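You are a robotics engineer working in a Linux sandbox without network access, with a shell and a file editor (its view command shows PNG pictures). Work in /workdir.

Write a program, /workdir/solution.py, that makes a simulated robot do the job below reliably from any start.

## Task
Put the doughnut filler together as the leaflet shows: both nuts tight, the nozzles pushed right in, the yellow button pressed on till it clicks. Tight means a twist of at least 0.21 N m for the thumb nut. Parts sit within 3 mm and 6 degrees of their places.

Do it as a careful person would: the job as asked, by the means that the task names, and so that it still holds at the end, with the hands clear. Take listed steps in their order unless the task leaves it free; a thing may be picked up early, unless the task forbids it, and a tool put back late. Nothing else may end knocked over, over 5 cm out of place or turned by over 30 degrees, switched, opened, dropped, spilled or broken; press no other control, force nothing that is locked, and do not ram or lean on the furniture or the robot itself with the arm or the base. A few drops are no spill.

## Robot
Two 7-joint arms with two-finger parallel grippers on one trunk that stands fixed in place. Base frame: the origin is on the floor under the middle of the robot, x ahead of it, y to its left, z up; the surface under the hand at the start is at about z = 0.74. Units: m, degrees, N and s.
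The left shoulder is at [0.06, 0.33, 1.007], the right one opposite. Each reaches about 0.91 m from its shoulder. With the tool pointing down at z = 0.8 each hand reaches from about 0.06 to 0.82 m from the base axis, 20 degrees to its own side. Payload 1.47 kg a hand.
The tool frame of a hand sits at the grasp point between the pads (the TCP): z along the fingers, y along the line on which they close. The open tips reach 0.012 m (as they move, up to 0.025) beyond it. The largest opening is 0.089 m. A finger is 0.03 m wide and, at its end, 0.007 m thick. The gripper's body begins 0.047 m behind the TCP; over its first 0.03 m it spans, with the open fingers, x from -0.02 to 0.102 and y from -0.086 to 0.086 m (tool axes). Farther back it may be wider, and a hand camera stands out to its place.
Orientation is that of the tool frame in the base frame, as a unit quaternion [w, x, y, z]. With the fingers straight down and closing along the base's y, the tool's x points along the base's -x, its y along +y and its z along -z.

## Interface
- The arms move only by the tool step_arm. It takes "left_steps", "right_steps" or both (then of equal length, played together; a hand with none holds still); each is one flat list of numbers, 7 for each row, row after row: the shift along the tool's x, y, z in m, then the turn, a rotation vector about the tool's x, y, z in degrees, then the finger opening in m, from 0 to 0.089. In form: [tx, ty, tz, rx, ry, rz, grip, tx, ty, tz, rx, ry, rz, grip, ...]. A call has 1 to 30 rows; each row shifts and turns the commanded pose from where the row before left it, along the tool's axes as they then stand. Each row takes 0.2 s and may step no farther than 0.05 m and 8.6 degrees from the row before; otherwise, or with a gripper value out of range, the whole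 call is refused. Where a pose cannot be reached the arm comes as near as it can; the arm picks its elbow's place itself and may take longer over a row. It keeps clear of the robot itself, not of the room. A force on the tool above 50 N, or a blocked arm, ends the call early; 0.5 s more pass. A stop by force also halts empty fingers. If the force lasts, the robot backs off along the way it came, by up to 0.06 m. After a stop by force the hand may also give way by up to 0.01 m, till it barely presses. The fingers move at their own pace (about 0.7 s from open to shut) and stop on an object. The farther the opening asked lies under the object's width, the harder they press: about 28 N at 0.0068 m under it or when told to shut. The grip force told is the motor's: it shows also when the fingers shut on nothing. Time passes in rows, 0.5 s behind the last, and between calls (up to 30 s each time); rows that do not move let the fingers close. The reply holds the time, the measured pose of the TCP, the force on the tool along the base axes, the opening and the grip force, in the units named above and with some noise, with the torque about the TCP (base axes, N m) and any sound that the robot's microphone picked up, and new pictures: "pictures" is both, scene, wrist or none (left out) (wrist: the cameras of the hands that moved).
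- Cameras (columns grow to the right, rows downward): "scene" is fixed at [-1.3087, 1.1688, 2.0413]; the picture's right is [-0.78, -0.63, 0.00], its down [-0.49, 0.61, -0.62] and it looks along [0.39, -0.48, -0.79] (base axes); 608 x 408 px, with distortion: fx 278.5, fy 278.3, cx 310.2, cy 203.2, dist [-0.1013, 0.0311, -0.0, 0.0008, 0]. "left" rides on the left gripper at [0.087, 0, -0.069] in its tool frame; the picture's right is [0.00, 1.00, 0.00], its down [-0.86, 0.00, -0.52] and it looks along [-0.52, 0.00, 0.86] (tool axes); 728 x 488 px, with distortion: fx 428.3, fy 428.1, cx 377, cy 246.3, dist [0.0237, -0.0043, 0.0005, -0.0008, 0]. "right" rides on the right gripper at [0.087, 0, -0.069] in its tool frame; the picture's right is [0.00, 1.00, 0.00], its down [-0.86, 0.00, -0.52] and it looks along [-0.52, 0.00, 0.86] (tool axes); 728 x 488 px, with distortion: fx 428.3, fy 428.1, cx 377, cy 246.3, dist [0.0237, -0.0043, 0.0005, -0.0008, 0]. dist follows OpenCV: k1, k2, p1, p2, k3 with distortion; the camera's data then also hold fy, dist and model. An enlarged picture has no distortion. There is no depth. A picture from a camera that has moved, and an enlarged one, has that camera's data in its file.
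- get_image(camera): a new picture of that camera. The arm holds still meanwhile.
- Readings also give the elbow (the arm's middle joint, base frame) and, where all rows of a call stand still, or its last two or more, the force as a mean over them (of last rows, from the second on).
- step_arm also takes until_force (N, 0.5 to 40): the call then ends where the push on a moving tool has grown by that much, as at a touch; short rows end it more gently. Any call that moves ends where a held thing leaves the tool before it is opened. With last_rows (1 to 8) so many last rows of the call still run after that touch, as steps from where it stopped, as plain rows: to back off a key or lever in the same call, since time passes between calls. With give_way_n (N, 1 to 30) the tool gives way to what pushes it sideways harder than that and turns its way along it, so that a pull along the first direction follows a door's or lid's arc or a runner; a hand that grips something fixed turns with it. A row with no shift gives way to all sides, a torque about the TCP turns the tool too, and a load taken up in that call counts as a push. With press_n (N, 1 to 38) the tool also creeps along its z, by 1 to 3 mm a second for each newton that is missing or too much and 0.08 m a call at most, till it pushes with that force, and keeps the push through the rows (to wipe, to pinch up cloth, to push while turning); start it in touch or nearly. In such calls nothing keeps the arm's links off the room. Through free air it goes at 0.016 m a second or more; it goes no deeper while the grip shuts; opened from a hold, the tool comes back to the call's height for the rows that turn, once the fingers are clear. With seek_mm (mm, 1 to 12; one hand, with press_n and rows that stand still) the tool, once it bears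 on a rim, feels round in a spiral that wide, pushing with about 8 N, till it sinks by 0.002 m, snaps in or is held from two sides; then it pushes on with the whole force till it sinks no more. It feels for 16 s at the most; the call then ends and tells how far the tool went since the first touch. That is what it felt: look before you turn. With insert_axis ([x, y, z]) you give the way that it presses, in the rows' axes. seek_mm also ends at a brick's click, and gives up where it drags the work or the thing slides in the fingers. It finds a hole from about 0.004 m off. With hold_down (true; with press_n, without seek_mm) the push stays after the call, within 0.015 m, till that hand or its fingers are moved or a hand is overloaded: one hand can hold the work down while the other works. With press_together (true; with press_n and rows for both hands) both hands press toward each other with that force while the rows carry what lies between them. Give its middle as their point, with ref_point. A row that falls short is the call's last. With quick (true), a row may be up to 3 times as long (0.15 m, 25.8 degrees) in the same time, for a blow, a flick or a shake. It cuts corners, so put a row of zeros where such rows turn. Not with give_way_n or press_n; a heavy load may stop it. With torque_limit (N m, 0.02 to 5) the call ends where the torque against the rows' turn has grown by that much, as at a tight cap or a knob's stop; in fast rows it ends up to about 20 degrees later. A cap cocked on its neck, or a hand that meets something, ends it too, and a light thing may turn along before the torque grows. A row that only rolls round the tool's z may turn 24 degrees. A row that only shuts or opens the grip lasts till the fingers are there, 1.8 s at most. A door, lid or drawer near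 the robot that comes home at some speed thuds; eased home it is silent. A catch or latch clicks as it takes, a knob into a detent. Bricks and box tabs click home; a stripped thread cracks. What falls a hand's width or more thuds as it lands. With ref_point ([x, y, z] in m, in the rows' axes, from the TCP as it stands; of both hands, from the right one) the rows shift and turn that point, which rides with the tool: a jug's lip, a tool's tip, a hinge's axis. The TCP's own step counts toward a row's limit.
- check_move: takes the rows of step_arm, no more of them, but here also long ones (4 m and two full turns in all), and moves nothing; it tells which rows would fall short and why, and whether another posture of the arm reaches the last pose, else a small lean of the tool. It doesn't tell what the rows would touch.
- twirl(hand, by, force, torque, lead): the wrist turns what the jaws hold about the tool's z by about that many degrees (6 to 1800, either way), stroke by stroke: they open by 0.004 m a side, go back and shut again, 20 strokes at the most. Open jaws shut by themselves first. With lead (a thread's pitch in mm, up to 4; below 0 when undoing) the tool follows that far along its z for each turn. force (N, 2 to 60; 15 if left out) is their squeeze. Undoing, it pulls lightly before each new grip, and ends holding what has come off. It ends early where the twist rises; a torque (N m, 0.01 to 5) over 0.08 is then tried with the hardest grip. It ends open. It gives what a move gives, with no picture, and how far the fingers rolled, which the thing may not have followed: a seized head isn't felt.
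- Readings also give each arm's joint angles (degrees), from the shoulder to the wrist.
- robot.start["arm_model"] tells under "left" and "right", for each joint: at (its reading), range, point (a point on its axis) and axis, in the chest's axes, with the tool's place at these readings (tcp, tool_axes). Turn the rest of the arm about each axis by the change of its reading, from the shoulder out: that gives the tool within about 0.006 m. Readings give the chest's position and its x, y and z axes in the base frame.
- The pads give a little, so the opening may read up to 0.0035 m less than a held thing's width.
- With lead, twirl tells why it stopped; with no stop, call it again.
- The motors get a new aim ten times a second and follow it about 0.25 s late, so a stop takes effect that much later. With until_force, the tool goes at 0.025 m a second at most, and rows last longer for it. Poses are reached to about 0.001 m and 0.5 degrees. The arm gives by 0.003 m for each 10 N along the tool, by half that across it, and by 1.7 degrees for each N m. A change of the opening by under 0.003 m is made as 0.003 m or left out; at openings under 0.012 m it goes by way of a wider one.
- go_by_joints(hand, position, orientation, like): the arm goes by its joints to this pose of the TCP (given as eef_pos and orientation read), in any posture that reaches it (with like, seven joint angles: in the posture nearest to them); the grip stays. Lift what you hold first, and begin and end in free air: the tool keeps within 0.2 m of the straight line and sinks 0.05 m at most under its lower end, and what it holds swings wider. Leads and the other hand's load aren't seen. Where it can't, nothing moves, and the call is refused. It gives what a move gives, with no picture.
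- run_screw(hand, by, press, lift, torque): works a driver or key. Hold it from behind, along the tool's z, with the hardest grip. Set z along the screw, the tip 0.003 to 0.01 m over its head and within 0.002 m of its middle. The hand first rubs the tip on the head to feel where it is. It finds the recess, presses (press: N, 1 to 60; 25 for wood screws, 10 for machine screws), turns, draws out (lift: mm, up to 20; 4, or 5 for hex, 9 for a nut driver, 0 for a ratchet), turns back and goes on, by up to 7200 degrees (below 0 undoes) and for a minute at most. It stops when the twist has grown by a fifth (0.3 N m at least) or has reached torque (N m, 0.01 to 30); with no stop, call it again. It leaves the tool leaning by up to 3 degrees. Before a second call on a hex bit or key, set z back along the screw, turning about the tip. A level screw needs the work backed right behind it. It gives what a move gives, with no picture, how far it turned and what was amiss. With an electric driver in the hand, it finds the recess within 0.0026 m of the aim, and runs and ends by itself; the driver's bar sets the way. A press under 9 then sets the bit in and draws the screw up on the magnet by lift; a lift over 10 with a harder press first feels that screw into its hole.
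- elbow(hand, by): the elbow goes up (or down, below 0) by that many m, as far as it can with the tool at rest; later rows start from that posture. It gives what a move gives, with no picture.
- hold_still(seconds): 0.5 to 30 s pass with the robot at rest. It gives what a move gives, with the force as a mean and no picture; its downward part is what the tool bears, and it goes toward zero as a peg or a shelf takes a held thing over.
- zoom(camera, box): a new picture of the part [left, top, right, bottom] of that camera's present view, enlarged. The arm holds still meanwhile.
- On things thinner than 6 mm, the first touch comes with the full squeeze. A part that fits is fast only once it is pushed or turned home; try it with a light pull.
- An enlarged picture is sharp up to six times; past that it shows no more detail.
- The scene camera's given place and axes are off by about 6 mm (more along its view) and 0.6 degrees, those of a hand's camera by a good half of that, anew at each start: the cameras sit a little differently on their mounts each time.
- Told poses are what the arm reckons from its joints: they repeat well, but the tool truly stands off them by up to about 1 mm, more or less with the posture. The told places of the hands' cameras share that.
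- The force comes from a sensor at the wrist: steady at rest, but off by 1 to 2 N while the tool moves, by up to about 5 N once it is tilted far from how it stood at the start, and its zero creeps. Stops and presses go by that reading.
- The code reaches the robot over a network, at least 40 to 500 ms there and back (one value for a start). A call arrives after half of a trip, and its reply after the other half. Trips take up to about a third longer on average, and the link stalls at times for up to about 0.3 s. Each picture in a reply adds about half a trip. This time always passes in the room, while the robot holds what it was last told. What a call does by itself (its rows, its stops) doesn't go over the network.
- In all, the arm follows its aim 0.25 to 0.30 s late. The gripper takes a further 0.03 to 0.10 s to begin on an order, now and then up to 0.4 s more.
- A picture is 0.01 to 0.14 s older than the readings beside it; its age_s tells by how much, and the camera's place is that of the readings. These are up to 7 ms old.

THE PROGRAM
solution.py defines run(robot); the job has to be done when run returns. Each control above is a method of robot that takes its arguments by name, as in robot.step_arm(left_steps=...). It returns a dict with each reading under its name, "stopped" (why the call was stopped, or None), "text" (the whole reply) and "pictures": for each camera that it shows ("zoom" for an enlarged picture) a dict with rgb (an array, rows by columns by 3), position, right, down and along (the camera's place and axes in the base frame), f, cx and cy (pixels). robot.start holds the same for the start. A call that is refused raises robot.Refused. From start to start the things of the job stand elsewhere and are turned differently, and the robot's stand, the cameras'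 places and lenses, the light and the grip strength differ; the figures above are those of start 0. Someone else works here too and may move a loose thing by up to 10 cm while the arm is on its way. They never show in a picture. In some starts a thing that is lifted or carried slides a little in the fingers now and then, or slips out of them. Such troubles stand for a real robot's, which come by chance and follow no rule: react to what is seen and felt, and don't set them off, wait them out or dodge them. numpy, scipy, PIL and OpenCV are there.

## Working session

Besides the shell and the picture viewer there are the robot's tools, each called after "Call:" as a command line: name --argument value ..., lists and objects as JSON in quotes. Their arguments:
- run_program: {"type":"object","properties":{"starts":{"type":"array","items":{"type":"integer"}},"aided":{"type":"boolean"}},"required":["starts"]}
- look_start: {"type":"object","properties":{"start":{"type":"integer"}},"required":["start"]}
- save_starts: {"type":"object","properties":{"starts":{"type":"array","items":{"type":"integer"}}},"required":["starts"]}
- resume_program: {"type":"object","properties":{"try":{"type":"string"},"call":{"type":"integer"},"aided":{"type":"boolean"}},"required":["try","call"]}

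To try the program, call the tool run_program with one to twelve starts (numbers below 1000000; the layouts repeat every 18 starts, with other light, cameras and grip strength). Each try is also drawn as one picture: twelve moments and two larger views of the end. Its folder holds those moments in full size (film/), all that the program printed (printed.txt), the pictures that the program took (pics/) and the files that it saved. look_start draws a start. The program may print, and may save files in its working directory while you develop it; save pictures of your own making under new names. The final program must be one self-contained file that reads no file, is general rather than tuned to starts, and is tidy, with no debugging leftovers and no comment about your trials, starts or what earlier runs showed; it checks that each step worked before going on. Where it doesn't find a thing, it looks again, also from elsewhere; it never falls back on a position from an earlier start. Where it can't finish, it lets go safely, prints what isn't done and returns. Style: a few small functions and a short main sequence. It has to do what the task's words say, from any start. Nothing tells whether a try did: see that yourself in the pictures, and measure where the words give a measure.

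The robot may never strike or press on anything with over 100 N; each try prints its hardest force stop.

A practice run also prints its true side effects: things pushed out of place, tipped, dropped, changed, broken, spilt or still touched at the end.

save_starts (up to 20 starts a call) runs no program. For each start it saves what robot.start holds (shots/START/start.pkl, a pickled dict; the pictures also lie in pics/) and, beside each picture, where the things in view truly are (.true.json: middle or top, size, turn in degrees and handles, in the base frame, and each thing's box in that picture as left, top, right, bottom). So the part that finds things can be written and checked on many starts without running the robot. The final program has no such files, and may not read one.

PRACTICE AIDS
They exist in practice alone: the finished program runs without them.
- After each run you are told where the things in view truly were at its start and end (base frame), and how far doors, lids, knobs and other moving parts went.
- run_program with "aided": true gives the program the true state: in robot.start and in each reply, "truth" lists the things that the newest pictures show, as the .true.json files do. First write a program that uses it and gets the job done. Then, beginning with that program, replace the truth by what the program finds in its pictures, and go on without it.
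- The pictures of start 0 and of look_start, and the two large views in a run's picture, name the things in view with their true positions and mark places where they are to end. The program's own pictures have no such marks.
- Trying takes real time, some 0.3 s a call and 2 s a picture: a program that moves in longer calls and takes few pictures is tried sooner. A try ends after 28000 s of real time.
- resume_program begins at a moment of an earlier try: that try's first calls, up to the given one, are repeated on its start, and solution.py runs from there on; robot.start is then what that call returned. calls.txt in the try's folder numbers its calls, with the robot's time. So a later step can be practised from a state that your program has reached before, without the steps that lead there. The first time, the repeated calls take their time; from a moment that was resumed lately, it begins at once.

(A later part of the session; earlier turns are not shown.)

Call:
run_program --starts '[36,37,39,40,41,43,44,46,47,49,50,51]'

```text
start 36: the program ran to its end; ended at 1197 s after 392 calls; force stops 0; side effects: none; picture: runs/021_start36/film.png
truly, at the start (base frame, m): doughnut filler base middle [0.385, -0.033, 0.804], turned -142.0 degrees; drip pan middle [0.275, -0.279, 0.772], turned -94.0 degrees; pump block middle [0.5, 0.26, 0.783], turned -92.0 degrees; gasket middle [0.313, 0.265, 0.771], turned -92.0 degrees; head plate middle [0.405, 0.262, 0.782], turned -92.0 degrees; custard hopper middle [0.499, -0.415, 0.817], turned -94.0 degrees; hopper lid middle [0.509, -0.275, 0.78], turned -94.0 degrees; plunger middle [0.407, -0.368, 0.792], turned -94.0 degrees; filling nozzle middle [0.582, 0.327, 0.779], turned -2.0 degrees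; filling nozzle middle [0.579, 0.199, 0.779], turned -2.0 degrees; plunger button middle [0.41, -0.288, 0.776], turned -94.0 degrees; drying board middle [0.399, -0.337, 0.751], turned -94.0 degrees; drying board middle [0.44, 0.261, 0.761], turned -92.0 degrees; leaflet middle [0.757, 0.282, 0.873], turned -88.0 degrees
truly, at the end (base frame, m): doughnut filler base middle [0.385, -0.033, 0.804], turned -142.0 degrees; drip pan middle [0.36, -0.001, 0.778], turned -143.0 degrees; pump block middle [0.41, -0.065, 0.821], turned -142.0 degrees; red valve middle [0.437, -0.044, 0.839], turned 173.0 degrees; green sleeve middle [0.378, -0.089, 0.842], turned -7.0 degrees; gasket middle [0.408, -0.065, 0.843], turned -142.0 degrees; head plate middle [0.41, -0.064, 0.857], turned -142.0 degrees; custard hopper middle [0.436, -0.043, 0.924], turned -20.0 degrees; hopper lid middle [0.437, -0.043, 1.007], turned -68.0 degrees; plunger middle [0.378, -0.089, 0.874], turned 127.0 degrees; filling nozzle middle [0.351, -0.041, 0.812], turned -142.0 degrees; filling nozzle middle [0.402, -0.002, 0.812], turned -142.0 degrees; thumb nut middle [0.471, -0.017, 0.868], turned -153.0 degrees; thumb nut middle [0.347, -0.112, 0.868], turned -154.0 degrees; plunger button middle [0.378, -0.089, 0.925], turned -46.0 degrees; checked napkin middle [0.342, 0.533, 0.758], its own corners [[0.419, 0.596, 0.741], [0.348, 0.54, 0.741], [0.391, 0.427, 0.741], [0.232, 0.581, 0.741]], 29% lying open
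[320 1057s]     peck 0 -2.5 -2.3
[322 1060s]     peck 3 2.5 -1.9
[324 1064s]     peck 3 -2.5 -2.3
[326 1067s]     peck -3 2.5 -1.8
[328 1070s]     peck -3 -2.5 -5.0
[330 1074s]     peck 6 0 -1.9
[332 1077s]     peck -6 0 -2.1
[334 1080s]     peck 6 2.5 -1.6
[336 1084s]     peck 6 -2.5 -5.1
[338 1087s]     peck -6 2.5 -4.4
[340 1090s]     peck -6 -2.5 -4.7
[340 1090s]   pecked True short 20.7 off [-5.77 -2.54 -0.    0.22 -0.26 -0.03] [-0.1  0.3 -1.6] [-0.03, 0.01, 0.02] 
[341 1092s]   lowered True short 20.8 off [-6.04 -2.66 -0.    0.22 -0.26 -0.03] [-0.2 -0.1 -1.7] [-0.02, 0.05, 0.01] 
[343 1096s]     peck 3 0 0.2
[345 1099s]     peck -3 0 -0.0
[347 1103s]     peck 0 2.5 -0.0
[349 1107s]     peck 0 -2.5 -0.1
[351 1110s]     peck 3 2.5 0.1
[353 1114s]     peck 3 -2.5 -0.1
[355 1118s]     peck -3 2.5 -0.1
[357 1121s]     peck -3 -2.5 0.1
[359 1126s]     peck 6 0 3.1
[361 1129s]     peck -6 0 -0.0
[363 1134s]     peck 6 2.5 8.1
[363 1134s]   pecked False short 12.7 off [-0.2  -0.54 -0.    0.22 -0.26 -0.03] [ 0.1  0.1 -2.1] [-0.04, 0.11, 0.01] 
[364 1136s]   lowered True short 2.9 off [-0.3  -0.81 -0.    0.22 -0.26 -0.03] [-0.1 -0.3 -2.1] [0.02, 0.03, 0.0] 
[367 1140s]   machine view [78] q 0.49 moved [-0.1   0.45 -0.22 -0.03]
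[367 1140s]   placed view [78] q 0.82 misfit [0.99 1.24 0.11]
[367 1140s] == lid 01:18:25 cpu 58
[371 1150s] pick lid right lean 0 view 79 q 0.37 moved [-0.13 -0.74  0.    0.    0.   -0.  ]
[374 1156s]   gripped 27.5 21.6 force [ 0.1  0.2 -0.1] off [ 0.06  0.38 -0.83  0.22  0.14  0.22]
[375 1157s]   held view 80 q 0.40 side [-0.   -0.03 -0.   -0.06  0.    0.  ] seen [ 0.72  0.19 -2.36  0.   -0.1  -0.14]
[376 1159s]   lifted 27.5 force [ 0.   0.1 -0.9]
[378 1165s]   carried [ 94. 162. 237. 312. 312. 312. 312.] off 0.7 None [ 21.1  -1.1  16.2 103.1   0.3  78.2  -0.4]
[379 1166s]   machine view [81] q 0.50 moved [-0.1  -0.28  0.37 -0.61]
[379 1166s]   host q 0.74 moved [ 0.01 -0.17 -0.   -0.  ]
[379 1166s]   hold view 81 q 0.25 0.40 slid 0.4 [ 0.24  0.1  -0.    0.    0.18  0.01]
[381 1171s]   lowered False short -0.5 off [-0.05 -0.41  0.   -0.3  -0.21 -0.07] [-0.3  0.1  0.4] [0.03, -0.06, 0.0] 
[384 1175s]   machine view [82] q 0.45 moved [-0.13 -0.17 -0.64  0.13]
[384 1175s]   placed view [82] q 0.65 misfit [0.7  1.99 0.67]
[391 1194s]   machine view [82, 83, 84, 85] q 0.46 moved [0.28 0.54 0.45 0.37]
[391 1194s]   placed view [82, 83, 84, 85] q 0.58 misfit [0.67 1.53 0.41]
[392 1197s] == end 01:19:20 cpu 62

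start 37: the program ran to its end; ended at 1073 s after 349 calls; force stops 0; side effects: none; picture: runs/021_start37/film.png
truly, at the start (base frame, m): doughnut filler base middle [0.376, -0.289, 0.804], turned 179.0 degrees; drip pan middle [0.328, -0.502, 0.772], turned -102.0 degrees; pump block middle [0.497, -0.01, 0.783], turned -85.0 degrees; red valve middle [0.303, -0.629, 0.775], turned -102.0 degrees; green sleeve middle [0.377, -0.645, 0.778], turned -102.0 degrees; gasket middle [0.31, -0.026, 0.771], turned -85.0 degrees; head plate middle [0.401, -0.018, 0.782], turned -85.0 degrees; custard hopper middle [0.53, -0.668, 0.817], turned -102.0 degrees; hopper lid middle [0.56, -0.531, 0.78], turned -102.0 degrees; plunger middle [0.446, -0.609, 0.792], turned -102.0 degrees; filling nozzle middle [0.571, 0.066, 0.779], turned 5.0 degrees; filling nozzle middle [0.582, -0.062, 0.779], turned 5.0 degrees; thumb nut middle [0.412, -0.479, 0.77], turned -102.0 degrees; thumb nut middle [0.397, -0.552, 0.77], turned -102.0 degrees; plunger button middle [0.461, -0.53, 0.776], turned -102.0 degrees; drying board middle [0.437, -0.015, 0.761], turned -85.0 degrees
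truly, at the end (base frame, m): doughnut filler base middle [0.376, -0.289, 0.804], turned 179.0 degrees; drip pan middle [0.376, -0.25, 0.778], turned 179.0 degrees; pump block middle [0.375, -0.33, 0.821], turned 179.0 degrees; red valve middle [0.409, -0.33, 0.839], turned -91.0 degrees; green sleeve middle [0.335, -0.329, 0.842], turned 118.0 degrees; gasket middle [0.375, -0.329, 0.843], turned 179.0 degrees; head plate middle [0.375, -0.329, 0.857], turned 179.0 degrees; custard hopper middle [0.409, -0.329, 0.924], turned 119.0 degrees; hopper lid middle [0.408, -0.33, 1.007], turned -166.0 degrees; plunger middle [0.335, -0.329, 0.874], turned 14.0 degrees; filling nozzle middle [0.344, -0.276, 0.812], turned 180.0 degrees; filling nozzle middle [0.407, -0.276, 0.812], turned 180.0 degrees; thumb nut middle [0.297, -0.328, 0.868], turned -162.0 degrees; plunger button middle [0.335, -0.329, 0.925], turned 99.0 degrees; checked napkin middle [0.392, 0.283, 0.758], its own corners [[0.468, 0.346, 0.741], [0.397, 0.29, 0.741], [0.441, 0.177, 0.741], [0.282, 0.331, 0.741]], 29% lying open; drying board middle [0.442, -0.577, 0.751], turned -102.0 degrees
  0.51 -0.27] [-2.9 -0.5 19. ] ['heard']
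[309 1012s]   go: off by 11.0
[312 1015s]   machine view [79] q 0.53 moved [-0.26 -0.36 -0.07 -0.01]
[312 1015s]   placed view [79] q 0.75 misfit [0.22 0.07 1.49]
[312 1015s] == hopper 01:12:05 cpu 56
[315 1020s] pick hopper right lean 0 view 80 q 0.79 moved [ 0.1   0.42  0.   -0.   -0.   -0.  ]
[318 1024s]   gripped 6.4 27.9 force [-1.2 -0.1  0.2] off [ 0.29  0.03  0.05 -0.23  0.16  0.04]
[319 1024s]   held view 81 q 0.69 side [ 0.    0.7   0.    0.24 -0.    0.  ] seen [ 0.1   0.11 -0.05  0.   -0.19  0.2 ]
[320 1026s]   lifted 6.4 force [-0.8 -0.1 -2.5]
[322 1033s]   carried [183. 183. 192. 192. 192. 183. 217. 267. 303. 324. 324.] off 1.7 None [-22.5 -35.8  14.8 131.9   8.6  83.   63.8]
[323 1034s]   machine view [82] q 0.52 moved [ 0.43 -0.47 -0.55  0.31]
[323 1034s]   host q 0.78 moved [ 0.39 -0.27  0.   -0.12]
[323 1034s]   hold view 82 q 0.23 0.70 slid 1.5 [ 0.24  0.16  0.38  0.01  0.09 -0.41]
[325 1036s]   machine view [82, 83] q 0.55 moved [-0.04  0.23  0.49  0.05]
[325 1036s]   host q 0.81 moved [ 0.03 -0.09  0.   -0.03]
[325 1036s]   hold view 83 q 0.44 0.70 slid 0.5 [-0.2   0.08 -0.33 -0.03 -0.02 -0.04]
[327 1041s]   lowered False short -0.2 off [ 0.09  0.48 -0.   -0.08  0.16  0.02] [-1.3 -0.1 -1.1] [-0.04, -0.06, 0.01] 
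[330 1044s]   machine view [84] q 0.49 moved [-0.08 -0.02  0.08 -0.02]
[330 1044s]   placed view [84] q 0.85 misfit [0.53 0.06 0.22]
[330 1044s] == lid 01:12:48 cpu 59
[334 1052s] pick lid right lean 0 view 85 q 0.42 moved [-0.65 -0.16  0.   -0.   -0.    0.  ]
[337 1056s]   gripped 27.599999999999998 22.2 force [-0.5 -0.5 -0.2] off [ 0.49 -0.28 -0.23  0.2  -0.02 -0.16]
[338 1057s]   held view 86 q 0.40 side [-0.   -0.21 -0.    0.03 -0.    0.  ] seen [ 0.47  0.33 -2.06 -0.   -0.11 -0.19]
[339 1058s]   lifted 27.599999999999998 force [-0.7 -0.4 -1.1]
[341 1063s]   carried [ 94. 157. 232. 307. 313. 313. 313.] off 0.9 None [-11.5 -26.    9.1 126.3   4.2  79.5 131.7]
[342 1064s]   machine view [87] q 0.55 moved [-0.27  0.17  0.38 -0.04]
[342 1064s]   host q 0.71 moved [ 0.08 -0.02 -0.    0.  ]
[342 1064s]   hold view 87 q 0.33 0.40 slid 0.4 [-0.07 -0.13  0.35  0.    0.07  0.01]
[344 1068s]   lowered False short -1.3 off [ 0.12 -0.53 -0.   -0.15 -0.02  0.05] [-0.3  0.  -0.8] [-0.02, -0.05, 0.01] 
[347 1070s]   machine view [88] q 0.47 moved [ 0.06  0.03 -0.08 -0.01]
[347 1070s]   placed view [88] q 0.58 misfit [ 0.41 -0.02  0.45]
[349 1073s] == end 01:13:23 cpu 60

start 39: the program ran to its end; ended at 1144 s after 469 calls; force stops 0; side effects: none; picture: runs/021_start39/film.png
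truly, at the start (base frame, m): doughnut filler base middle [0.597, -0.125, 0.804], turned -179.0 degrees; drip pan middle [0.453, -0.362, 0.772], turned -88.0 degrees; pump block middle [0.653, 0.125, 0.783], turned -84.0 degrees; red valve middle [0.46, -0.492, 0.775], turned -88.0 degrees; green sleeve middle [0.535, -0.489, 0.778], turned -88.0 degrees; gasket middle [0.466, 0.104, 0.771], turned -84.0 degrees; head plate middle [0.558, 0.114, 0.782], turned -84.0 degrees; custard hopper middle [0.689, -0.474, 0.817], turned -88.0 degrees; hopper lid middle [0.685, -0.334, 0.78], turned -88.0 degrees; plunger middle [0.593, -0.437, 0.792], turned -88.0 degrees; filling nozzle middle [0.725, 0.202, 0.779], turned 6.0 degrees; filling nozzle middle [0.739, 0.075, 0.779], turned 6.0 degrees; thumb nut middle [0.529, -0.319, 0.77], turned -88.0 degrees; thumb nut middle [0.532, -0.394, 0.77], turned -88.0 degrees; plunger button middle [0.588, -0.357, 0.776], turned -88.0 degrees; drying board middle [0.593, 0.118, 0.761], turned -84.0 degrees
truly, at the end (base frame, m): doughnut filler base middle [0.597, -0.125, 0.804], turned -179.0 degrees; drip pan middle [0.596, -0.084, 0.778], turned -178.0 degrees; pump block middle [0.598, -0.165, 0.821], turned -178.0 degrees; red valve middle [0.633, -0.163, 0.839], turned -103.0 degrees; green sleeve middle [0.558, -0.167, 0.842], turned 5.0 degrees; gasket middle [0.597, -0.165, 0.843], turned -178.0 degrees; head plate middle [0.598, -0.165, 0.857], turned -178.0 degrees; custard hopper middle [0.632, -0.164, 0.924], turned -13.0 degrees; hopper lid middle [0.632, -0.164, 1.007], turned 61.0 degrees; plunger middle [0.558, -0.167, 0.874], turned -127.0 degrees; filling nozzle middle [0.565, -0.112, 0.812], turned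 -178.0 degrees; filling nozzle middle [0.629, -0.11, 0.813], turned -178.0 degrees; thumb nut middle [0.676, -0.163, 0.868], turned -147.0 degrees; thumb nut middle [0.52, -0.167, 0.868], turned -73.0 degrees; plunger button middle [0.558, -0.167, 0.925], turned -64.0 degrees; drying board middle [0.582, -0.408, 0.751], turned -88.0 degrees
owered True short 18.4 off [-5.7  -2.29  0.01 -0.05  0.41 -0.32] [ 0.3 -0.4 -2.1] [-0.03, 0.05, 0.02] 
[413 1062s]     peck 3 0 0.1
[415 1065s]     peck -3 0 0.1
[417 1068s]     peck 0 2.5 0.1
[419 1071s]     peck 0 -2.5 0.2
[421 1074s]     peck 3 2.5 0.0
[423 1076s]     peck 3 -2.5 0.2
[425 1079s]     peck -3 2.5 0.0
[427 1082s]     peck -3 -2.5 -0.1
[429 1086s]     peck 6 0 3.1
[431 1089s]     peck -6 0 -0.1
[433 1092s]     peck 6 2.5 3.2
[435 1095s]     peck 6 -2.5 0.5
[437 1098s]     peck -6 2.5 0.2
[439 1101s]     peck -6 -2.5 -0.0
[439 1101s]   pecked True short 18.4 off [-11.26  -4.88   0.02  -0.05   0.3   -0.32] [ 0.3 -0.3 -1.6] [-0.01, 0.01, 0.02] 
[442 1104s]   carried [323.] off 1.2 None [ 3.8 23.2 11.5 71.2 -4.9 85.9 13.7]
[443 1105s]   machine view [77] q 0.52 moved [ 0.02 -0.    0.05 -0.06]
[443 1105s]   host q 0.64 moved [ 0.06 -0.   -0.    0.04]
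[443 1105s]   hold view 77 q 0.32 0.70 slid 1.2 [ 0.33  0.36 -0.39  0.   -0.45 -0.19]
[445 1107s]   machine view [77, 78] q 0.52 moved [-0.12  0.03  0.04  0.06]
[445 1107s]   host q 0.61 moved [ 0.07  0.05 -0.    0.08]
[445 1107s]   hold view 78 q 0.39 0.69 slid 1.3 [ 0.33  0.25 -0.65  0.01 -0.45 -0.24]
[447 1112s]   lowered False short -0.0 off [-0.21 -0.26  0.    0.07  0.19  0.14] [-0.2 -0.9  1. ] [0.06, 0.08, 0.04] 
[450 1115s]   machine view [79] q 0.37 moved [0.02 0.02 0.13 0.  ]
[450 1115s]   placed view [79] q 0.83 misfit [0.31 0.49 0.1 ]
[450 1115s] == lid 01:22:35 cpu 53
[454 1122s] pick lid right lean 0 view 80 q 0.38 moved [-0.57 -0.45  0.   -0.   -0.   -0.  ]
[457 1126s]   gripped 27.599999999999998 27.5 force [ 0.3 -0.2  0.1] off [-0.15 -0.44  0.67 -0.1  -0.21  0.14]
[458 1127s]   held view 81 q 0.38 side [ 0.   -0.37  0.   -0.05  0.    0.  ] seen [-0.15 -0.03 -2.13 -0.    0.15  0.04]
[459 1128s]   lifted 27.599999999999998 force [ 0.3 -0.4 -0.7]
[461 1134s]   carried [131. 206. 281. 312. 312. 312. 312. 312.] off 1.0 None [ -1.2  27.5  25.8  67.8 -11.8  87.4 -69.4]
[462 1135s]   machine view [82] q 0.50 moved [-0.44 -0.18  0.91 -0.26]
[462 1135s]   host q 0.69 moved [ 0.21 -0.21 -0.   -0.  ]
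[462 1135s]   hold view 82 q 0.32 0.43 slid 0.6 [ 0.12 -0.02 -0.49  0.   -0.17 -0.05]
[464 1139s]   lowered False short -0.6 off [-0.16  0.01  0.   -0.01 -0.11  0.02] [ 0.5 -0.5 -0.5] [0.05, 0.07, 0.02] 
[467 1142s]   machine view [83] q 0.55 moved [0.09 0.27 0.01 0.17]
[467 1142s]   placed view [83] q 0.62 misfit [ 0.59 -0.03  0.68]
[469 1144s] == end 01:23:08 cpu 55

start 40: the program ran to its end; ended at 1988 s after 728 calls; force stops 0; side effects: none; picture: runs/021_start40/film.png
truly, at the start (base frame, m): doughnut filler base middle [0.606, 0.436, 0.804], turned 15.0 degrees; drip pan middle [0.515, 0.199, 0.772], turned -99.0 degrees; pump block middle [0.719, 0.713, 0.783], turned -94.0 degrees; red valve middle [0.498, 0.07, 0.775], turned -99.0 degrees; green sleeve middle [0.572, 0.058, 0.778], turned -99.0 degrees; gasket middle [0.531, 0.726, 0.771], turned -94.0 degrees; head plate middle [0.623, 0.72, 0.782], turned -94.0 degrees; custard hopper middle [0.727, 0.045, 0.817], turned -99.0 degrees; hopper lid middle [0.748, 0.183, 0.78], turned -99.0 degrees; plunger middle [0.639, 0.099, 0.792], turned -99.0 degrees; filling nozzle middle [0.794, 0.649, 0.779], turned -4.0 degrees; thumb nut middle [0.598, 0.226, 0.77], turned -99.0 degrees; thumb nut middle [0.587, 0.152, 0.77], turned -99.0 degrees; plunger button middle [0.649, 0.178, 0.776], turned -99.0 degrees; drying board middle [0.634, 0.13, 0.751], turned -99.0 degrees
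truly, at the end (base frame, m): doughnut filler base middle [0.605, 0.436, 0.804], turned 14.0 degrees; drip pan middle [0.614, 0.397, 0.778], turned 13.0 degrees; pump block middle [0.596, 0.475, 0.821], turned 14.0 degrees; green sleeve middle [0.635, 0.484, 0.842], turned 166.0 degrees; head plate middle [0.595, 0.474, 0.857], turned 13.0 degrees; custard hopper middle [0.561, 0.467, 0.924], turned 162.0 degrees; hopper lid middle [0.561, 0.467, 1.007], turned 58.0 degrees; plunger middle [0.635, 0.484, 0.874], turned -16.0 degrees; filling nozzle middle [0.639, 0.43, 0.812], turned 26.0 degrees; filling nozzle middle [0.577, 0.415, 0.812], turned 15.0 degrees; thumb nut middle [0.52, 0.457, 0.868], turned 117.0 degrees; thumb nut middle [0.671, 0.493, 0.868], turned 75.0 degrees; plunger button middle [0.635, 0.484, 0.925], turned 119.0 degrees
ase [151, 152, 153] [0.31]
[705 1892s]   find 0.14 0.00 [ 475.36  593.94 1036.49] [ 0.71 -1.8   4.47] 5.0
[705 1892s]   find 0.14 0.24 [ 478.27  582.03 1091.03] [89.81  0.   -0.  ] 2.2
[705 1892s]   find 0.14 0.12 [428.28 493.17 813.36] [89.94  0.28  6.41] 0.8
[705 1892s]   find 0.13 0.13 [428.7  753.08 837.03] [-90.34   1.05  -1.19] 0.3
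[705 1892s]   find 0.13 0.12 [427.76 485.66 815.4 ] [89.42  2.23  5.39] 0.8
[705 1892s]   find 0.12 0.11 [ 430.44  583.11 1049.23] [-177.03   -3.78    4.3 ] -1.3
[705 1892s]   FIND base 0.31 round [550.18 613.44] at [602.93 435.53 803.5 ] [13.58 -0.   -0.  ]
[712 1921s]   find known base [154, 155, 156] [0.51]
[712 1921s]   find 0.28 0.04 [621.92 354.74 805.8 ] [-166.71    0.56    6.59] -13.4
[712 1921s]   find 0.27 0.04 [622.4  354.57 806.43] [-166.48    0.18    6.61] -12.2
[712 1921s]   find 0.19 0.08 [667.26 359.35 803.5 ] [-166.49   -0.     -0.  ] -6.6
[712 1921s]   find 0.17 0.04 [578.56 338.15 803.5 ] [-166.57    0.     -0.  ] -8.5
[712 1921s]   find 0.17 0.04 [578.41 338.48 803.5 ] [-166.92    0.     -0.  ] -8.7
[712 1921s]   find 0.16 0.23 [656.63 358.43 825.5 ] [-166.43    0.     -0.  ] 0.0
[721 1954s]   find known base [157, 158, 159, 160] [0.41]
[721 1954s]   find 0.19 0.08 [623.2  350.55 803.5 ] [-166.63   -0.     -0.  ] -10.3
[721 1954s]   find 0.19 0.08 [623.16 350.6  803.5 ] [-166.65   -0.     -0.  ] -10.3
[721 1954s]   find 0.14 0.02 [577.6  339.69 803.5 ] [-166.43   -0.     -0.  ] -8.9
[721 1954s]   find 0.14 0.11 [669.15 361.32 803.5 ] [-166.3   -0.     0. ] -4.6
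[721 1954s]   find 0.11 0.18 [729.11 453.57 803.5 ] [ 3.53 -0.   -0.  ] -0.0
[721 1954s]   find 0.11 0.19 [730.42 449.53 803.5 ] [ 0.35 -0.   -0.  ] -0.0
[721 1954s]   FIND base 0.41 round [552.  253.8] at [603.12 434.8  803.5 ] [13.49  0.   -0.  ]
[728 1988s]   find known lid [161, 162, 163] [0.56 0.56 0.16]
[728 1988s]   find 0.42 0.37 [ 560.09  466.53 1009.6 ] [-0.54  0.18 -0.12] -4.4
[728 1988s]   find 0.16 0.00 [ 573.25  430.32 1025.88] [-92.71   8.36 153.95] 4.4
[728 1988s]   find 0.15 0.00 [460.9  461.94 881.99] [143.46  21.59 158.15] 7.6
[728 1988s]   find 0.14 0.11 [458.31 449.89 861.01] [-25.56 -10.16 150.79] -1.4
[728 1988s]   find 0.14 0.09 [592.62 321.32 772.69] [111.89  -0.92 156.88] -2.8
[728 1988s]   find 0.13 -0.01 [601.2  317.7  761.11] [ 68.68  -0.   144.  ] -13.5
[728 1988s]   FIND lid 0.56 round [561.15 465.72] at [ 560.22  466.43 1009.57] [58.58  0.16  0.29]
[728 1988s] == end 01:35:46 cpu 359

start 41: the program ran to its end; ended at 1204 s after 381 calls; force stops 0; side effects: none; picture: runs/021_start41/film.png
truly, at the start (base frame, m): doughnut filler base middle [0.695, 0.076, 0.804], turned -104.0 degrees; drip pan middle [0.553, -0.184, 0.772], turned -91.0 degrees; pump block middle [0.748, 0.362, 0.783], turned -93.0 degrees; red valve middle [0.554, -0.314, 0.775], turned -91.0 degrees; green sleeve middle [0.629, -0.315, 0.778], turned -91.0 degrees; gasket middle [0.561, 0.372, 0.771], turned -93.0 degrees; head plate middle [0.653, 0.367, 0.782], turned -93.0 degrees; custard hopper middle [0.784, -0.307, 0.817], turned -91.0 degrees; hopper lid middle [0.786, -0.167, 0.78], turned -91.0 degrees; plunger middle [0.69, -0.266, 0.792], turned -91.0 degrees; filling nozzle middle [0.832, 0.428, 0.779], turned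 -3.0 degrees; filling nozzle middle [0.825, 0.3, 0.779], turned -3.0 degrees; thumb nut middle [0.631, -0.145, 0.77], turned -91.0 degrees; thumb nut middle [0.63, -0.22, 0.77], turned -91.0 degrees; plunger button middle [0.689, -0.186, 0.776], turned -91.0 degrees; checked napkin middle [0.642, 0.633, 0.758], its own corners [[0.718, 0.696, 0.741], [0.647, 0.64, 0.741], [0.691, 0.527, 0.741], [0.531, 0.681, 0.741]], 29% lying open
truly, at the end (base frame, m): doughnut filler base middle [0.638, 0.086, 0.804], turned -104.0 degrees; drip pan middle [0.599, 0.096, 0.778], turned -104.0 degrees; pump block middle [0.676, 0.076, 0.821], turned -104.0 degrees; red valve middle [0.684, 0.11, 0.839], turned -59.0 degrees; green sleeve middle [0.667, 0.038, 0.842], turned -59.0 degrees; gasket middle [0.676, 0.076, 0.843], turned -104.0 degrees; head plate middle [0.676, 0.076, 0.857], turned -104.0 degrees; custard hopper middle [0.684, 0.108, 0.924], turned -59.0 degrees; hopper lid middle [0.685, 0.109, 1.007], turned -73.0 degrees; plunger middle [0.667, 0.038, 0.874], turned -60.0 degrees; filling nozzle middle [0.616, 0.058, 0.812], turned -102.0 degrees; filling nozzle middle [0.631, 0.12, 0.812], turned -102.0 degrees; thumb nut middle [0.657, 0.001, 0.868], turned -71.0 degrees; plunger button middle [0.667, 0.038, 0.925], turned -73.0 degrees
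ved [-0.11  0.03  0.    0.    0.   -0.  ]
[341 1125s]   gripped 8.1 27.5 force [0.5 0.1 0.2] off [ 0.35  0.55 -0.76 -0.03 -0.2  -0.03]
[342 1126s]   held view 83 q 0.41 side [-0.   -0.46 -0.   -2.08 -0.    0.  ] seen [-1.97  0.2   0.1  -0.08  0.97 -0.14]
[343 1128s]   lifted 8.1 force [ 0.4  0.3 -2.1]
[345 1135s]   carried [183. 192. 219. 219. 223. 298. 359. 359. 359.] off 1.0 None [26.3 36.5  8.9 60.3 -7.1 53.7  6.1]
[346 1136s]   machine view [84] q nan moved [-0.    0.    0.12 -0.  ]
[346 1136s]   host q nan moved [0. 0. 0. 0.]
[346 1136s]   hold view 84 q 0.21 0.53 slid 2.9 [-0.09  0.48 -1.87  0.03  1.16  0.01]
[348 1139s]   machine view [84, 85] q 0.78 moved [-0.78 -0.29 -0.31 -0.08]
[348 1139s]   host q nan moved [0. 0. 0. 0.]
[348 1139s]   hold view 85 q 0.40 0.55 slid 1.6 [ 0.82  0.79  0.66  0.27 -0.87  0.36]
[350 1144s]   lowered True short 18.1 off [-0.52  0.97 -0.3  -0.08  0.16  0.27] [ 0.8  0.3 -1.7] [-0.07, 0.01, -0.01] 
[352 1147s]     peck 3 0 -0.2
[354 1151s]     peck -3 0 -0.5
[356 1155s]     peck 0 2.5 8.5
[356 1155s]   pecked False short 9.6 off [-0.62  2.62 -0.38 -0.13  0.11  0.05] [ 0.5  0.3 -2.5] [-0.12, 0.0, -0.02] 
[357 1157s]   lowered False short 1.1 off [-0.7   2.57 -0.42 -0.01  0.25  0.1 ] [ 0.6 -0.1  1.6] [-0.1, 0.08, -0.01] 
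[360 1162s]   machine view [86] q 0.39 moved [ 0.15 -0.    0.06 -0.33]
[360 1162s]   placed view [86] q 0.86 misfit [0.38 0.75 0.18]
[360 1162s] == lid 01:16:39 cpu 168
[364 1171s] pick lid right lean 30 view 87 q 0.51 moved [-0.25  0.25  0.    0.    0.    0.  ]
[365 1173s]   go: off by 2.5
[368 1179s]   gripped 27.5 27.9 force [ 0.5 -0.2  3.8] off [-0.21 -1.02 -0.32 -0.02  0.03 -0.01]
[369 1180s]   held view 88 q 0.49 side [ 0.   -0.8   0.   -0.26  0.   -0.  ] seen [ 2.13 -0.55 -1.21  0.06 -0.42  0.27]
[370 1183s]   lifted 27.5 force [ 0.3 -0.4 -0.8]
[372 1190s]   carried [ 92.  86. 161. 236. 311. 311. 311. 317.] off 4.0 None [33.8 36.7  3.7 62.9 -6.7 50.9  8.3]
[373 1191s]   machine view [89] q nan moved [-0.    0.    0.25 -0.  ]
[373 1191s]   host q nan moved [-0.  0.  0.  0.]
[373 1191s]   hold view 89 q 0.26 0.48 slid 0.5 [ 0.16  0.23  0.07 -0.05  0.1  -0.15]
[374 1193s]   go: off by 4.3
[376 1196s]   lowered False short -0.6 off [ 0.26  0.44  0.15  0.45  0.03 -0.14] [-0.1  0.1 -0.6] [-0.09, 0.0, -0.05] 
[379 1200s]   machine view [90] q 0.31 moved [-0.52 -0.07 -0.3   0.39]
[379 1200s]   placed view [90] q 0.71 misfit [0.83 0.93 0.07]
[381 1204s] == end 01:17:30 cpu 171

start 43: the program ran to its end; ended at 1233 s after 421 calls; force stops 0; side effects: none; picture: runs/021_start43/film.png
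truly, at the start (base frame, m): doughnut filler base middle [0.688, 0.061, 0.804], turned -119.0 degrees; drip pan middle [0.559, -0.194, 0.772], turned -86.0 degrees; pump block middle [0.768, 0.363, 0.783], turned -89.0 degrees; red valve middle [0.571, -0.323, 0.775], turned -86.0 degrees; green sleeve middle [0.646, -0.318, 0.778], turned -86.0 degrees; gasket middle [0.58, 0.361, 0.771], turned -89.0 degrees; head plate middle [0.672, 0.362, 0.782], turned -89.0 degrees; custard hopper middle [0.799, -0.297, 0.817], turned -86.0 degrees; hopper lid middle [0.79, -0.158, 0.78], turned -86.0 degrees; plunger middle [0.702, -0.264, 0.792], turned -86.0 degrees; filling nozzle middle [0.847, 0.434, 0.779], turned 1.0 degrees; filling nozzle middle [0.849, 0.306, 0.779], turned 1.0 degrees; thumb nut middle [0.634, -0.149, 0.77], turned -86.0 degrees; thumb nut middle [0.639, -0.223, 0.77], turned -86.0 degrees; plunger button middle [0.694, -0.184, 0.776], turned -86.0 degrees; drying board middle [0.69, -0.235, 0.751], turned -86.0 degrees
truly, at the end (base frame, m): doughnut filler base middle [0.63, 0.072, 0.804], turned -120.0 degrees; drip pan middle [0.596, 0.092, 0.778], turned -120.0 degrees; pump block middle [0.664, 0.053, 0.821], turned -120.0 degrees; red valve middle [0.681, 0.083, 0.839], turned 168.0 degrees; green sleeve middle [0.644, 0.017, 0.842], turned 29.0 degrees; gasket middle [0.665, 0.052, 0.843], turned -120.0 degrees; head plate middle [0.664, 0.053, 0.857], turned -120.0 degrees; custard hopper middle [0.681, 0.082, 0.924], turned -81.0 degrees; hopper lid middle [0.681, 0.082, 1.007], turned -75.0 degrees; plunger middle [0.645, 0.017, 0.874], turned 15.0 degrees; filling nozzle middle [0.601, 0.052, 0.812], turned -118.0 degrees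; filling nozzle middle [0.633, 0.107, 0.812], turned -118.0 degrees; thumb nut middle [0.704, 0.119, 0.868], turned -78.0 degrees; thumb nut middle [0.625, -0.015, 0.868], turned -60.0 degrees; plunger button middle [0.645, 0.017, 0.925], turned -76.0 degrees
0.29 -0.17  0.06  0.07]
[370 1145s]   held view 85 q 0.26 side [-0.    1.04  0.   -0.21  0.   -0.  ] seen [-3.12  0.02 -2.45 -0.06 -2.05 -0.1 ]
[371 1147s]   lifted 6.0 force [ 0.2 -0.5 -1.4]
[371 1147s]   carry by joints
[374 1153s]   machine view [86] q 0.63 moved [ 0.28  0.45 -0.79 -0.12]
[374 1153s]   host q 0.75 moved [-0.4  -0.19  0.   -0.07]
[374 1153s]   hold view 86 q 0.27 0.40 slid 5.1 [-3.56  0.03 -0.28 -0.06  3.44 -0.14]
[376 1157s]   machine view [86, 87] q 0.60 moved [-0.06 -0.04  0.1  -0.07]
[376 1157s]   host q 0.72 moved [ 0.13 -0.    0.    0.06]
[376 1157s]   hold view 87 q 0.21 0.38 slid 5.5 [-4.16  0.03 -0.16 -0.03  3.62 -0.01]
[378 1161s]   lowered True short 16.5 off [0.38 0.7  0.08 0.04 0.14 0.41] [-0.2 -0.6  0.3] [0.13, -0.05, 0.03] 
[380 1165s]     peck 3 0 2.7
[382 1168s]     peck -3 0 -0.2
[384 1171s]     peck 0 2.5 0.1
[386 1175s]     peck 0 -2.5 0.2
[388 1178s]     peck 3 2.5 2.9
[390 1182s]     peck 3 -2.5 0.4
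[392 1185s]     peck -3 2.5 0.1
[394 1188s]     peck -3 -2.5 0.2
[396 1192s]     peck 6 0 2.9
[398 1196s]     peck -6 0 8.1
[398 1196s]   pecked False short 8.4 off [-5.4   1.04 -1.1   0.05 -0.09  0.52] [ 0.4 -0.6 -1.4] [-0.01, 0.09, 0.02] 
[399 1197s]   lowered False short 0.6 off [-5.21  1.14 -1.06  0.04 -0.08  0.41] [-0.1 -2.5  1.4] [0.03, 0.04, 0.05] 
[402 1200s]   machine view [88] q 0.45 moved [ 0.24  0.02 -0.25 -0.02]
[402 1200s]   placed view [88] q 0.88 misfit [0.63 0.36 0.23]
[402 1200s] == lid 01:22:08 cpu 142
[406 1209s] pick lid right lean 30 view 89 q 0.48 moved [ 0.09  0.18  0.   -0.    0.    0.  ]
[409 1215s]   gripped 27.599999999999998 27.4 force [ 0.6 -0.8  0.8] off [ 0.85 -0.14 -0.52 -0.06  0.23  0.14]
[410 1216s]   held view 90 q 0.46 side [ 0.   -0.41 -0.    0.43 -0.    0.  ] seen [ 0.96  0.33 -1.66 -0.05 -0.28 -0.16]
[411 1217s]   lifted 27.599999999999998 force [ 0.4 -0.5 -0.4]
[413 1223s]   carried [ 92. 137. 212. 287. 312. 312. 312.] off 1.0 None [31.4 31.8  4.1 70.2 -6.  48.2  7. ]
[414 1224s]   machine view [91] q nan moved [-0.    0.    0.17 -0.  ]
[414 1224s]   host q nan moved [ 0.  0.  0. -0.]
[414 1224s]   hold view 91 q 0.28 0.46 slid 0.4 [-0.21 -0.18 -0.3  -0.    0.05  0.03]
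[416 1227s]   lowered False short -1.1 off [-0.09 -0.12 -0.05 -0.09 -0.05 -0.15] [ 0.2 -0.7  1.1] [0.08, 0.1, 0.06] 
[419 1231s]   machine view [92] q 0.30 moved [-0.26 -0.14 -0.18  0.01]
[419 1231s]   placed view [92] q 0.73 misfit [0.73 0.78 0.03]
[421 1233s] == end 01:22:46 cpu 145

start 44: the program ran to its end; ended at 2167 s after 837 calls; force stops 0; side effects: none; picture: runs/021_start44/film.png
truly, at the start (base frame, m): doughnut filler base middle [0.644, 0.091, 0.804], turned -48.0 degrees; drip pan middle [0.564, -0.162, 0.772], turned -90.0 degrees; pump block middle [0.752, 0.368, 0.783], turned -90.0 degrees; red valve middle [0.567, -0.292, 0.775], turned -90.0 degrees; green sleeve middle [0.642, -0.292, 0.778], turned -90.0 degrees; gasket middle [0.564, 0.368, 0.771], turned -90.0 degrees; head plate middle [0.656, 0.368, 0.782], turned -90.0 degrees; custard hopper middle [0.787, -0.419, 0.781], turned -124.0 degrees; hopper lid middle [0.797, -0.142, 0.78], turned -90.0 degrees; plunger middle [0.702, -0.242, 0.792], turned -90.0 degrees; filling nozzle middle [0.832, 0.438, 0.779], turned 0.0 degrees; filling nozzle middle [0.832, 0.31, 0.779], turned 0.0 degrees; thumb nut middle [0.642, -0.122, 0.77], turned -90.0 degrees; thumb nut middle [0.642, -0.197, 0.77], turned -90.0 degrees; plunger button middle [0.7, -0.162, 0.776], turned -90.0 degrees; drying board middle [0.692, -0.212, 0.751], turned -90.0 degrees
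truly, at the end (base frame, m): doughnut filler base middle [0.613, 0.09, 0.804], turned -46.0 degrees; drip pan middle [0.583, 0.063, 0.778], turned -46.0 degrees; pump block middle [0.641, 0.117, 0.821], turned -46.0 degrees; green sleeve middle [0.669, 0.089, 0.842], turned -38.0 degrees; head plate middle [0.641, 0.118, 0.857], turned -46.0 degrees; custard hopper middle [0.617, 0.143, 0.924], turned 44.0 degrees; hopper lid middle [0.6, -0.206, 0.784], turned -175.0 degrees; filling nozzle middle [0.625, 0.057, 0.812], turned -44.0 degrees; filling nozzle middle [0.581, 0.103, 0.812], turned -44.0 degrees; thumb nut middle [0.695, 0.062, 0.868], turned -91.0 degrees; plunger button middle [0.668, 0.09, 0.925], turned -75.0 degrees; drying board middle [0.692, -0.212, 0.751], turned -90.0 degrees
.93    0.    144.  ]
[823 2098s]   find known lid [163, 164, 165] [0.63 0.1  0.15]
[823 2098s]   find 0.67 0.64 [ 599.38 -204.21  783.11] [174.69  -0.   144.  ] 0.0
[823 2098s]   find 0.67 0.64 [ 599.39 -204.21  783.11] [174.74  -0.   144.  ] 0.0
[823 2098s]   find 0.36 0.11 [ 599.13 -217.    757.06] [-52.75 -23.63 166.46] -10.9
[823 2098s]   find 0.28 0.06 [ 596.83 -224.14  761.95] [-20.96 -15.01 146.09] -11.0
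[823 2098s]   find 0.19 0.12 [ 480.14 -158.09  764.42] [ 55.77 -26.81 142.68] -3.4
[823 2098s]   find 0.18 0.00 [ 479.3  -158.89  762.95] [137.4   38.47 150.25] -6.5
[823 2098s]   FIND lid 0.64 round [ 599.55 -204.25] at [ 599.38 -204.21  783.11] [174.69  -0.   144.  ]
lid: no hand can bring the lid to its place
[823 2098s]   SETBACK [ 598.37 -215.04  798.07  174.69   -0.    144.  ]
[830 2133s]   find known lid [166, 167, 168] [0.61 0.1  0.15]
[830 2133s]   find 0.69 0.62 [ 599.26 -204.33  783.11] [175.35  -0.   144.  ] 0.0
[830 2133s]   find 0.69 0.62 [ 599.26 -204.33  783.11] [175.44  -0.   144.  ] 0.0
[830 2133s]   find 0.33 0.10 [ 599.36 -219.02  757.  ] [-43.57 -24.67 162.65] -10.9
[830 2133s]   find 0.28 0.05 [ 597.07 -223.4   761.79] [-24.28 -17.23 148.37] -11.0
[830 2133s]   find 0.19 0.09 [ 479.21 -158.65  763.51] [ 55.63 -26.41 142.63] -4.1
[830 2133s]   find 0.19 0.08 [ 479.24 -157.74  763.67] [130.22  28.03 142.91] -4.4
[830 2133s]   FIND lid 0.62 round [ 599.38 -204.21] at [ 599.26 -204.33  783.11] [175.35  -0.   144.  ]
lid: no hand can bring the lid to its place
[830 2133s]   SETBACK [ 598.38 -215.17  798.07  175.35   -0.    144.  ]
[837 2167s]   find known lid [169, 170, 171] [0.62 0.1  0.15]
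[837 2167s]   find 0.69 0.62 [ 599.16 -204.31  783.11] [175.39   0.   144.  ] 0.0
[837 2167s]   find 0.69 0.62 [ 599.16 -204.3   783.11] [175.26   0.   144.  ] 0.0
[837 2167s]   find 0.33 0.12 [ 598.72 -217.    756.42] [-54.51 -24.11 165.4 ] -11.0
[837 2167s]   find 0.28 0.07 [ 596.79 -224.15  761.48] [-70.73 -35.58 168.93] -11.0
[837 2167s]   find 0.19 0.20 [ 478.8  -160.18  761.11] [ 96.88  -0.   144.  ] -0.0
[837 2167s]   find 0.18 0.08 [ 478.61 -160.9   764.5 ] [ 58.87 -28.76 141.85] -4.4
[837 2167s]   FIND lid 0.62 round [ 599.26 -204.33] at [ 599.16 -204.3   783.11] [175.26   0.   144.  ]
lid: no hand can bring the lid to its place
[837 2167s]   SETBACK [ 598.27 -215.14  798.07  175.26    0.    144.  ]
Not finished: the lid could not be dealt with. Still to be fitted: lid.
[837 2167s] == end 01:40:54 cpu 474

start 46: the program ran to its end; ended at 1088 s after 374 calls; force stops 0; side effects: none; picture: runs/021_start46/film.png
truly, at the start (base frame, m): doughnut filler base middle [0.636, -0.009, 0.804], turned -79.0 degrees; drip pan middle [0.553, -0.294, 0.772], turned -77.0 degrees; pump block middle [0.724, 0.277, 0.783], turned -91.0 degrees; red valve middle [0.584, -0.42, 0.775], turned -77.0 degrees; green sleeve middle [0.657, -0.404, 0.778], turned -77.0 degrees; gasket middle [0.536, 0.279, 0.771], turned -91.0 degrees; head plate middle [0.628, 0.278, 0.782], turned -91.0 degrees; custard hopper middle [0.747, -0.452, 0.813], turned 91.0 degrees; hopper lid middle [0.776, -0.224, 0.78], turned -77.0 degrees; plunger middle [0.705, -0.342, 0.792], turned -77.0 degrees; filling nozzle middle [0.805, 0.345, 0.779], turned -1.0 degrees; filling nozzle middle [0.803, 0.217, 0.779], turned -1.0 degrees; thumb nut middle [0.62,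 -0.238, 0.77], turned -77.0 degrees; thumb nut middle [0.637, -0.311, 0.77], turned -77.0 degrees; plunger button middle [0.686, -0.265, 0.776], turned -77.0 degrees; drying board middle [0.664, 0.278, 0.761], turned -91.0 degrees
truly, at the end (base frame, m): doughnut filler base middle [0.636, -0.009, 0.804], turned -79.0 degrees; drip pan middle [0.598, -0.017, 0.778], turned 101.0 degrees; pump block middle [0.676, -0.002, 0.821], turned -79.0 degrees; green sleeve middle [0.684, -0.04, 0.842], turned 145.0 degrees; gasket middle [0.675, -0.001, 0.843], turned -79.0 degrees; head plate middle [0.676, -0.002, 0.857], turned -79.0 degrees; hopper lid middle [0.669, 0.031, 1.007], turned -64.0 degrees; filling nozzle middle [0.63, -0.045, 0.812], turned -76.0 degrees; filling nozzle middle [0.617, 0.018, 0.813], turned -77.0 degrees; thumb nut middle [0.66, 0.075, 0.868], turned -68.0 degrees; thumb nut middle [0.691, -0.078, 0.868], turned 145.0 degrees; plunger button middle [0.684, -0.041, 0.925], turned -64.0 degrees
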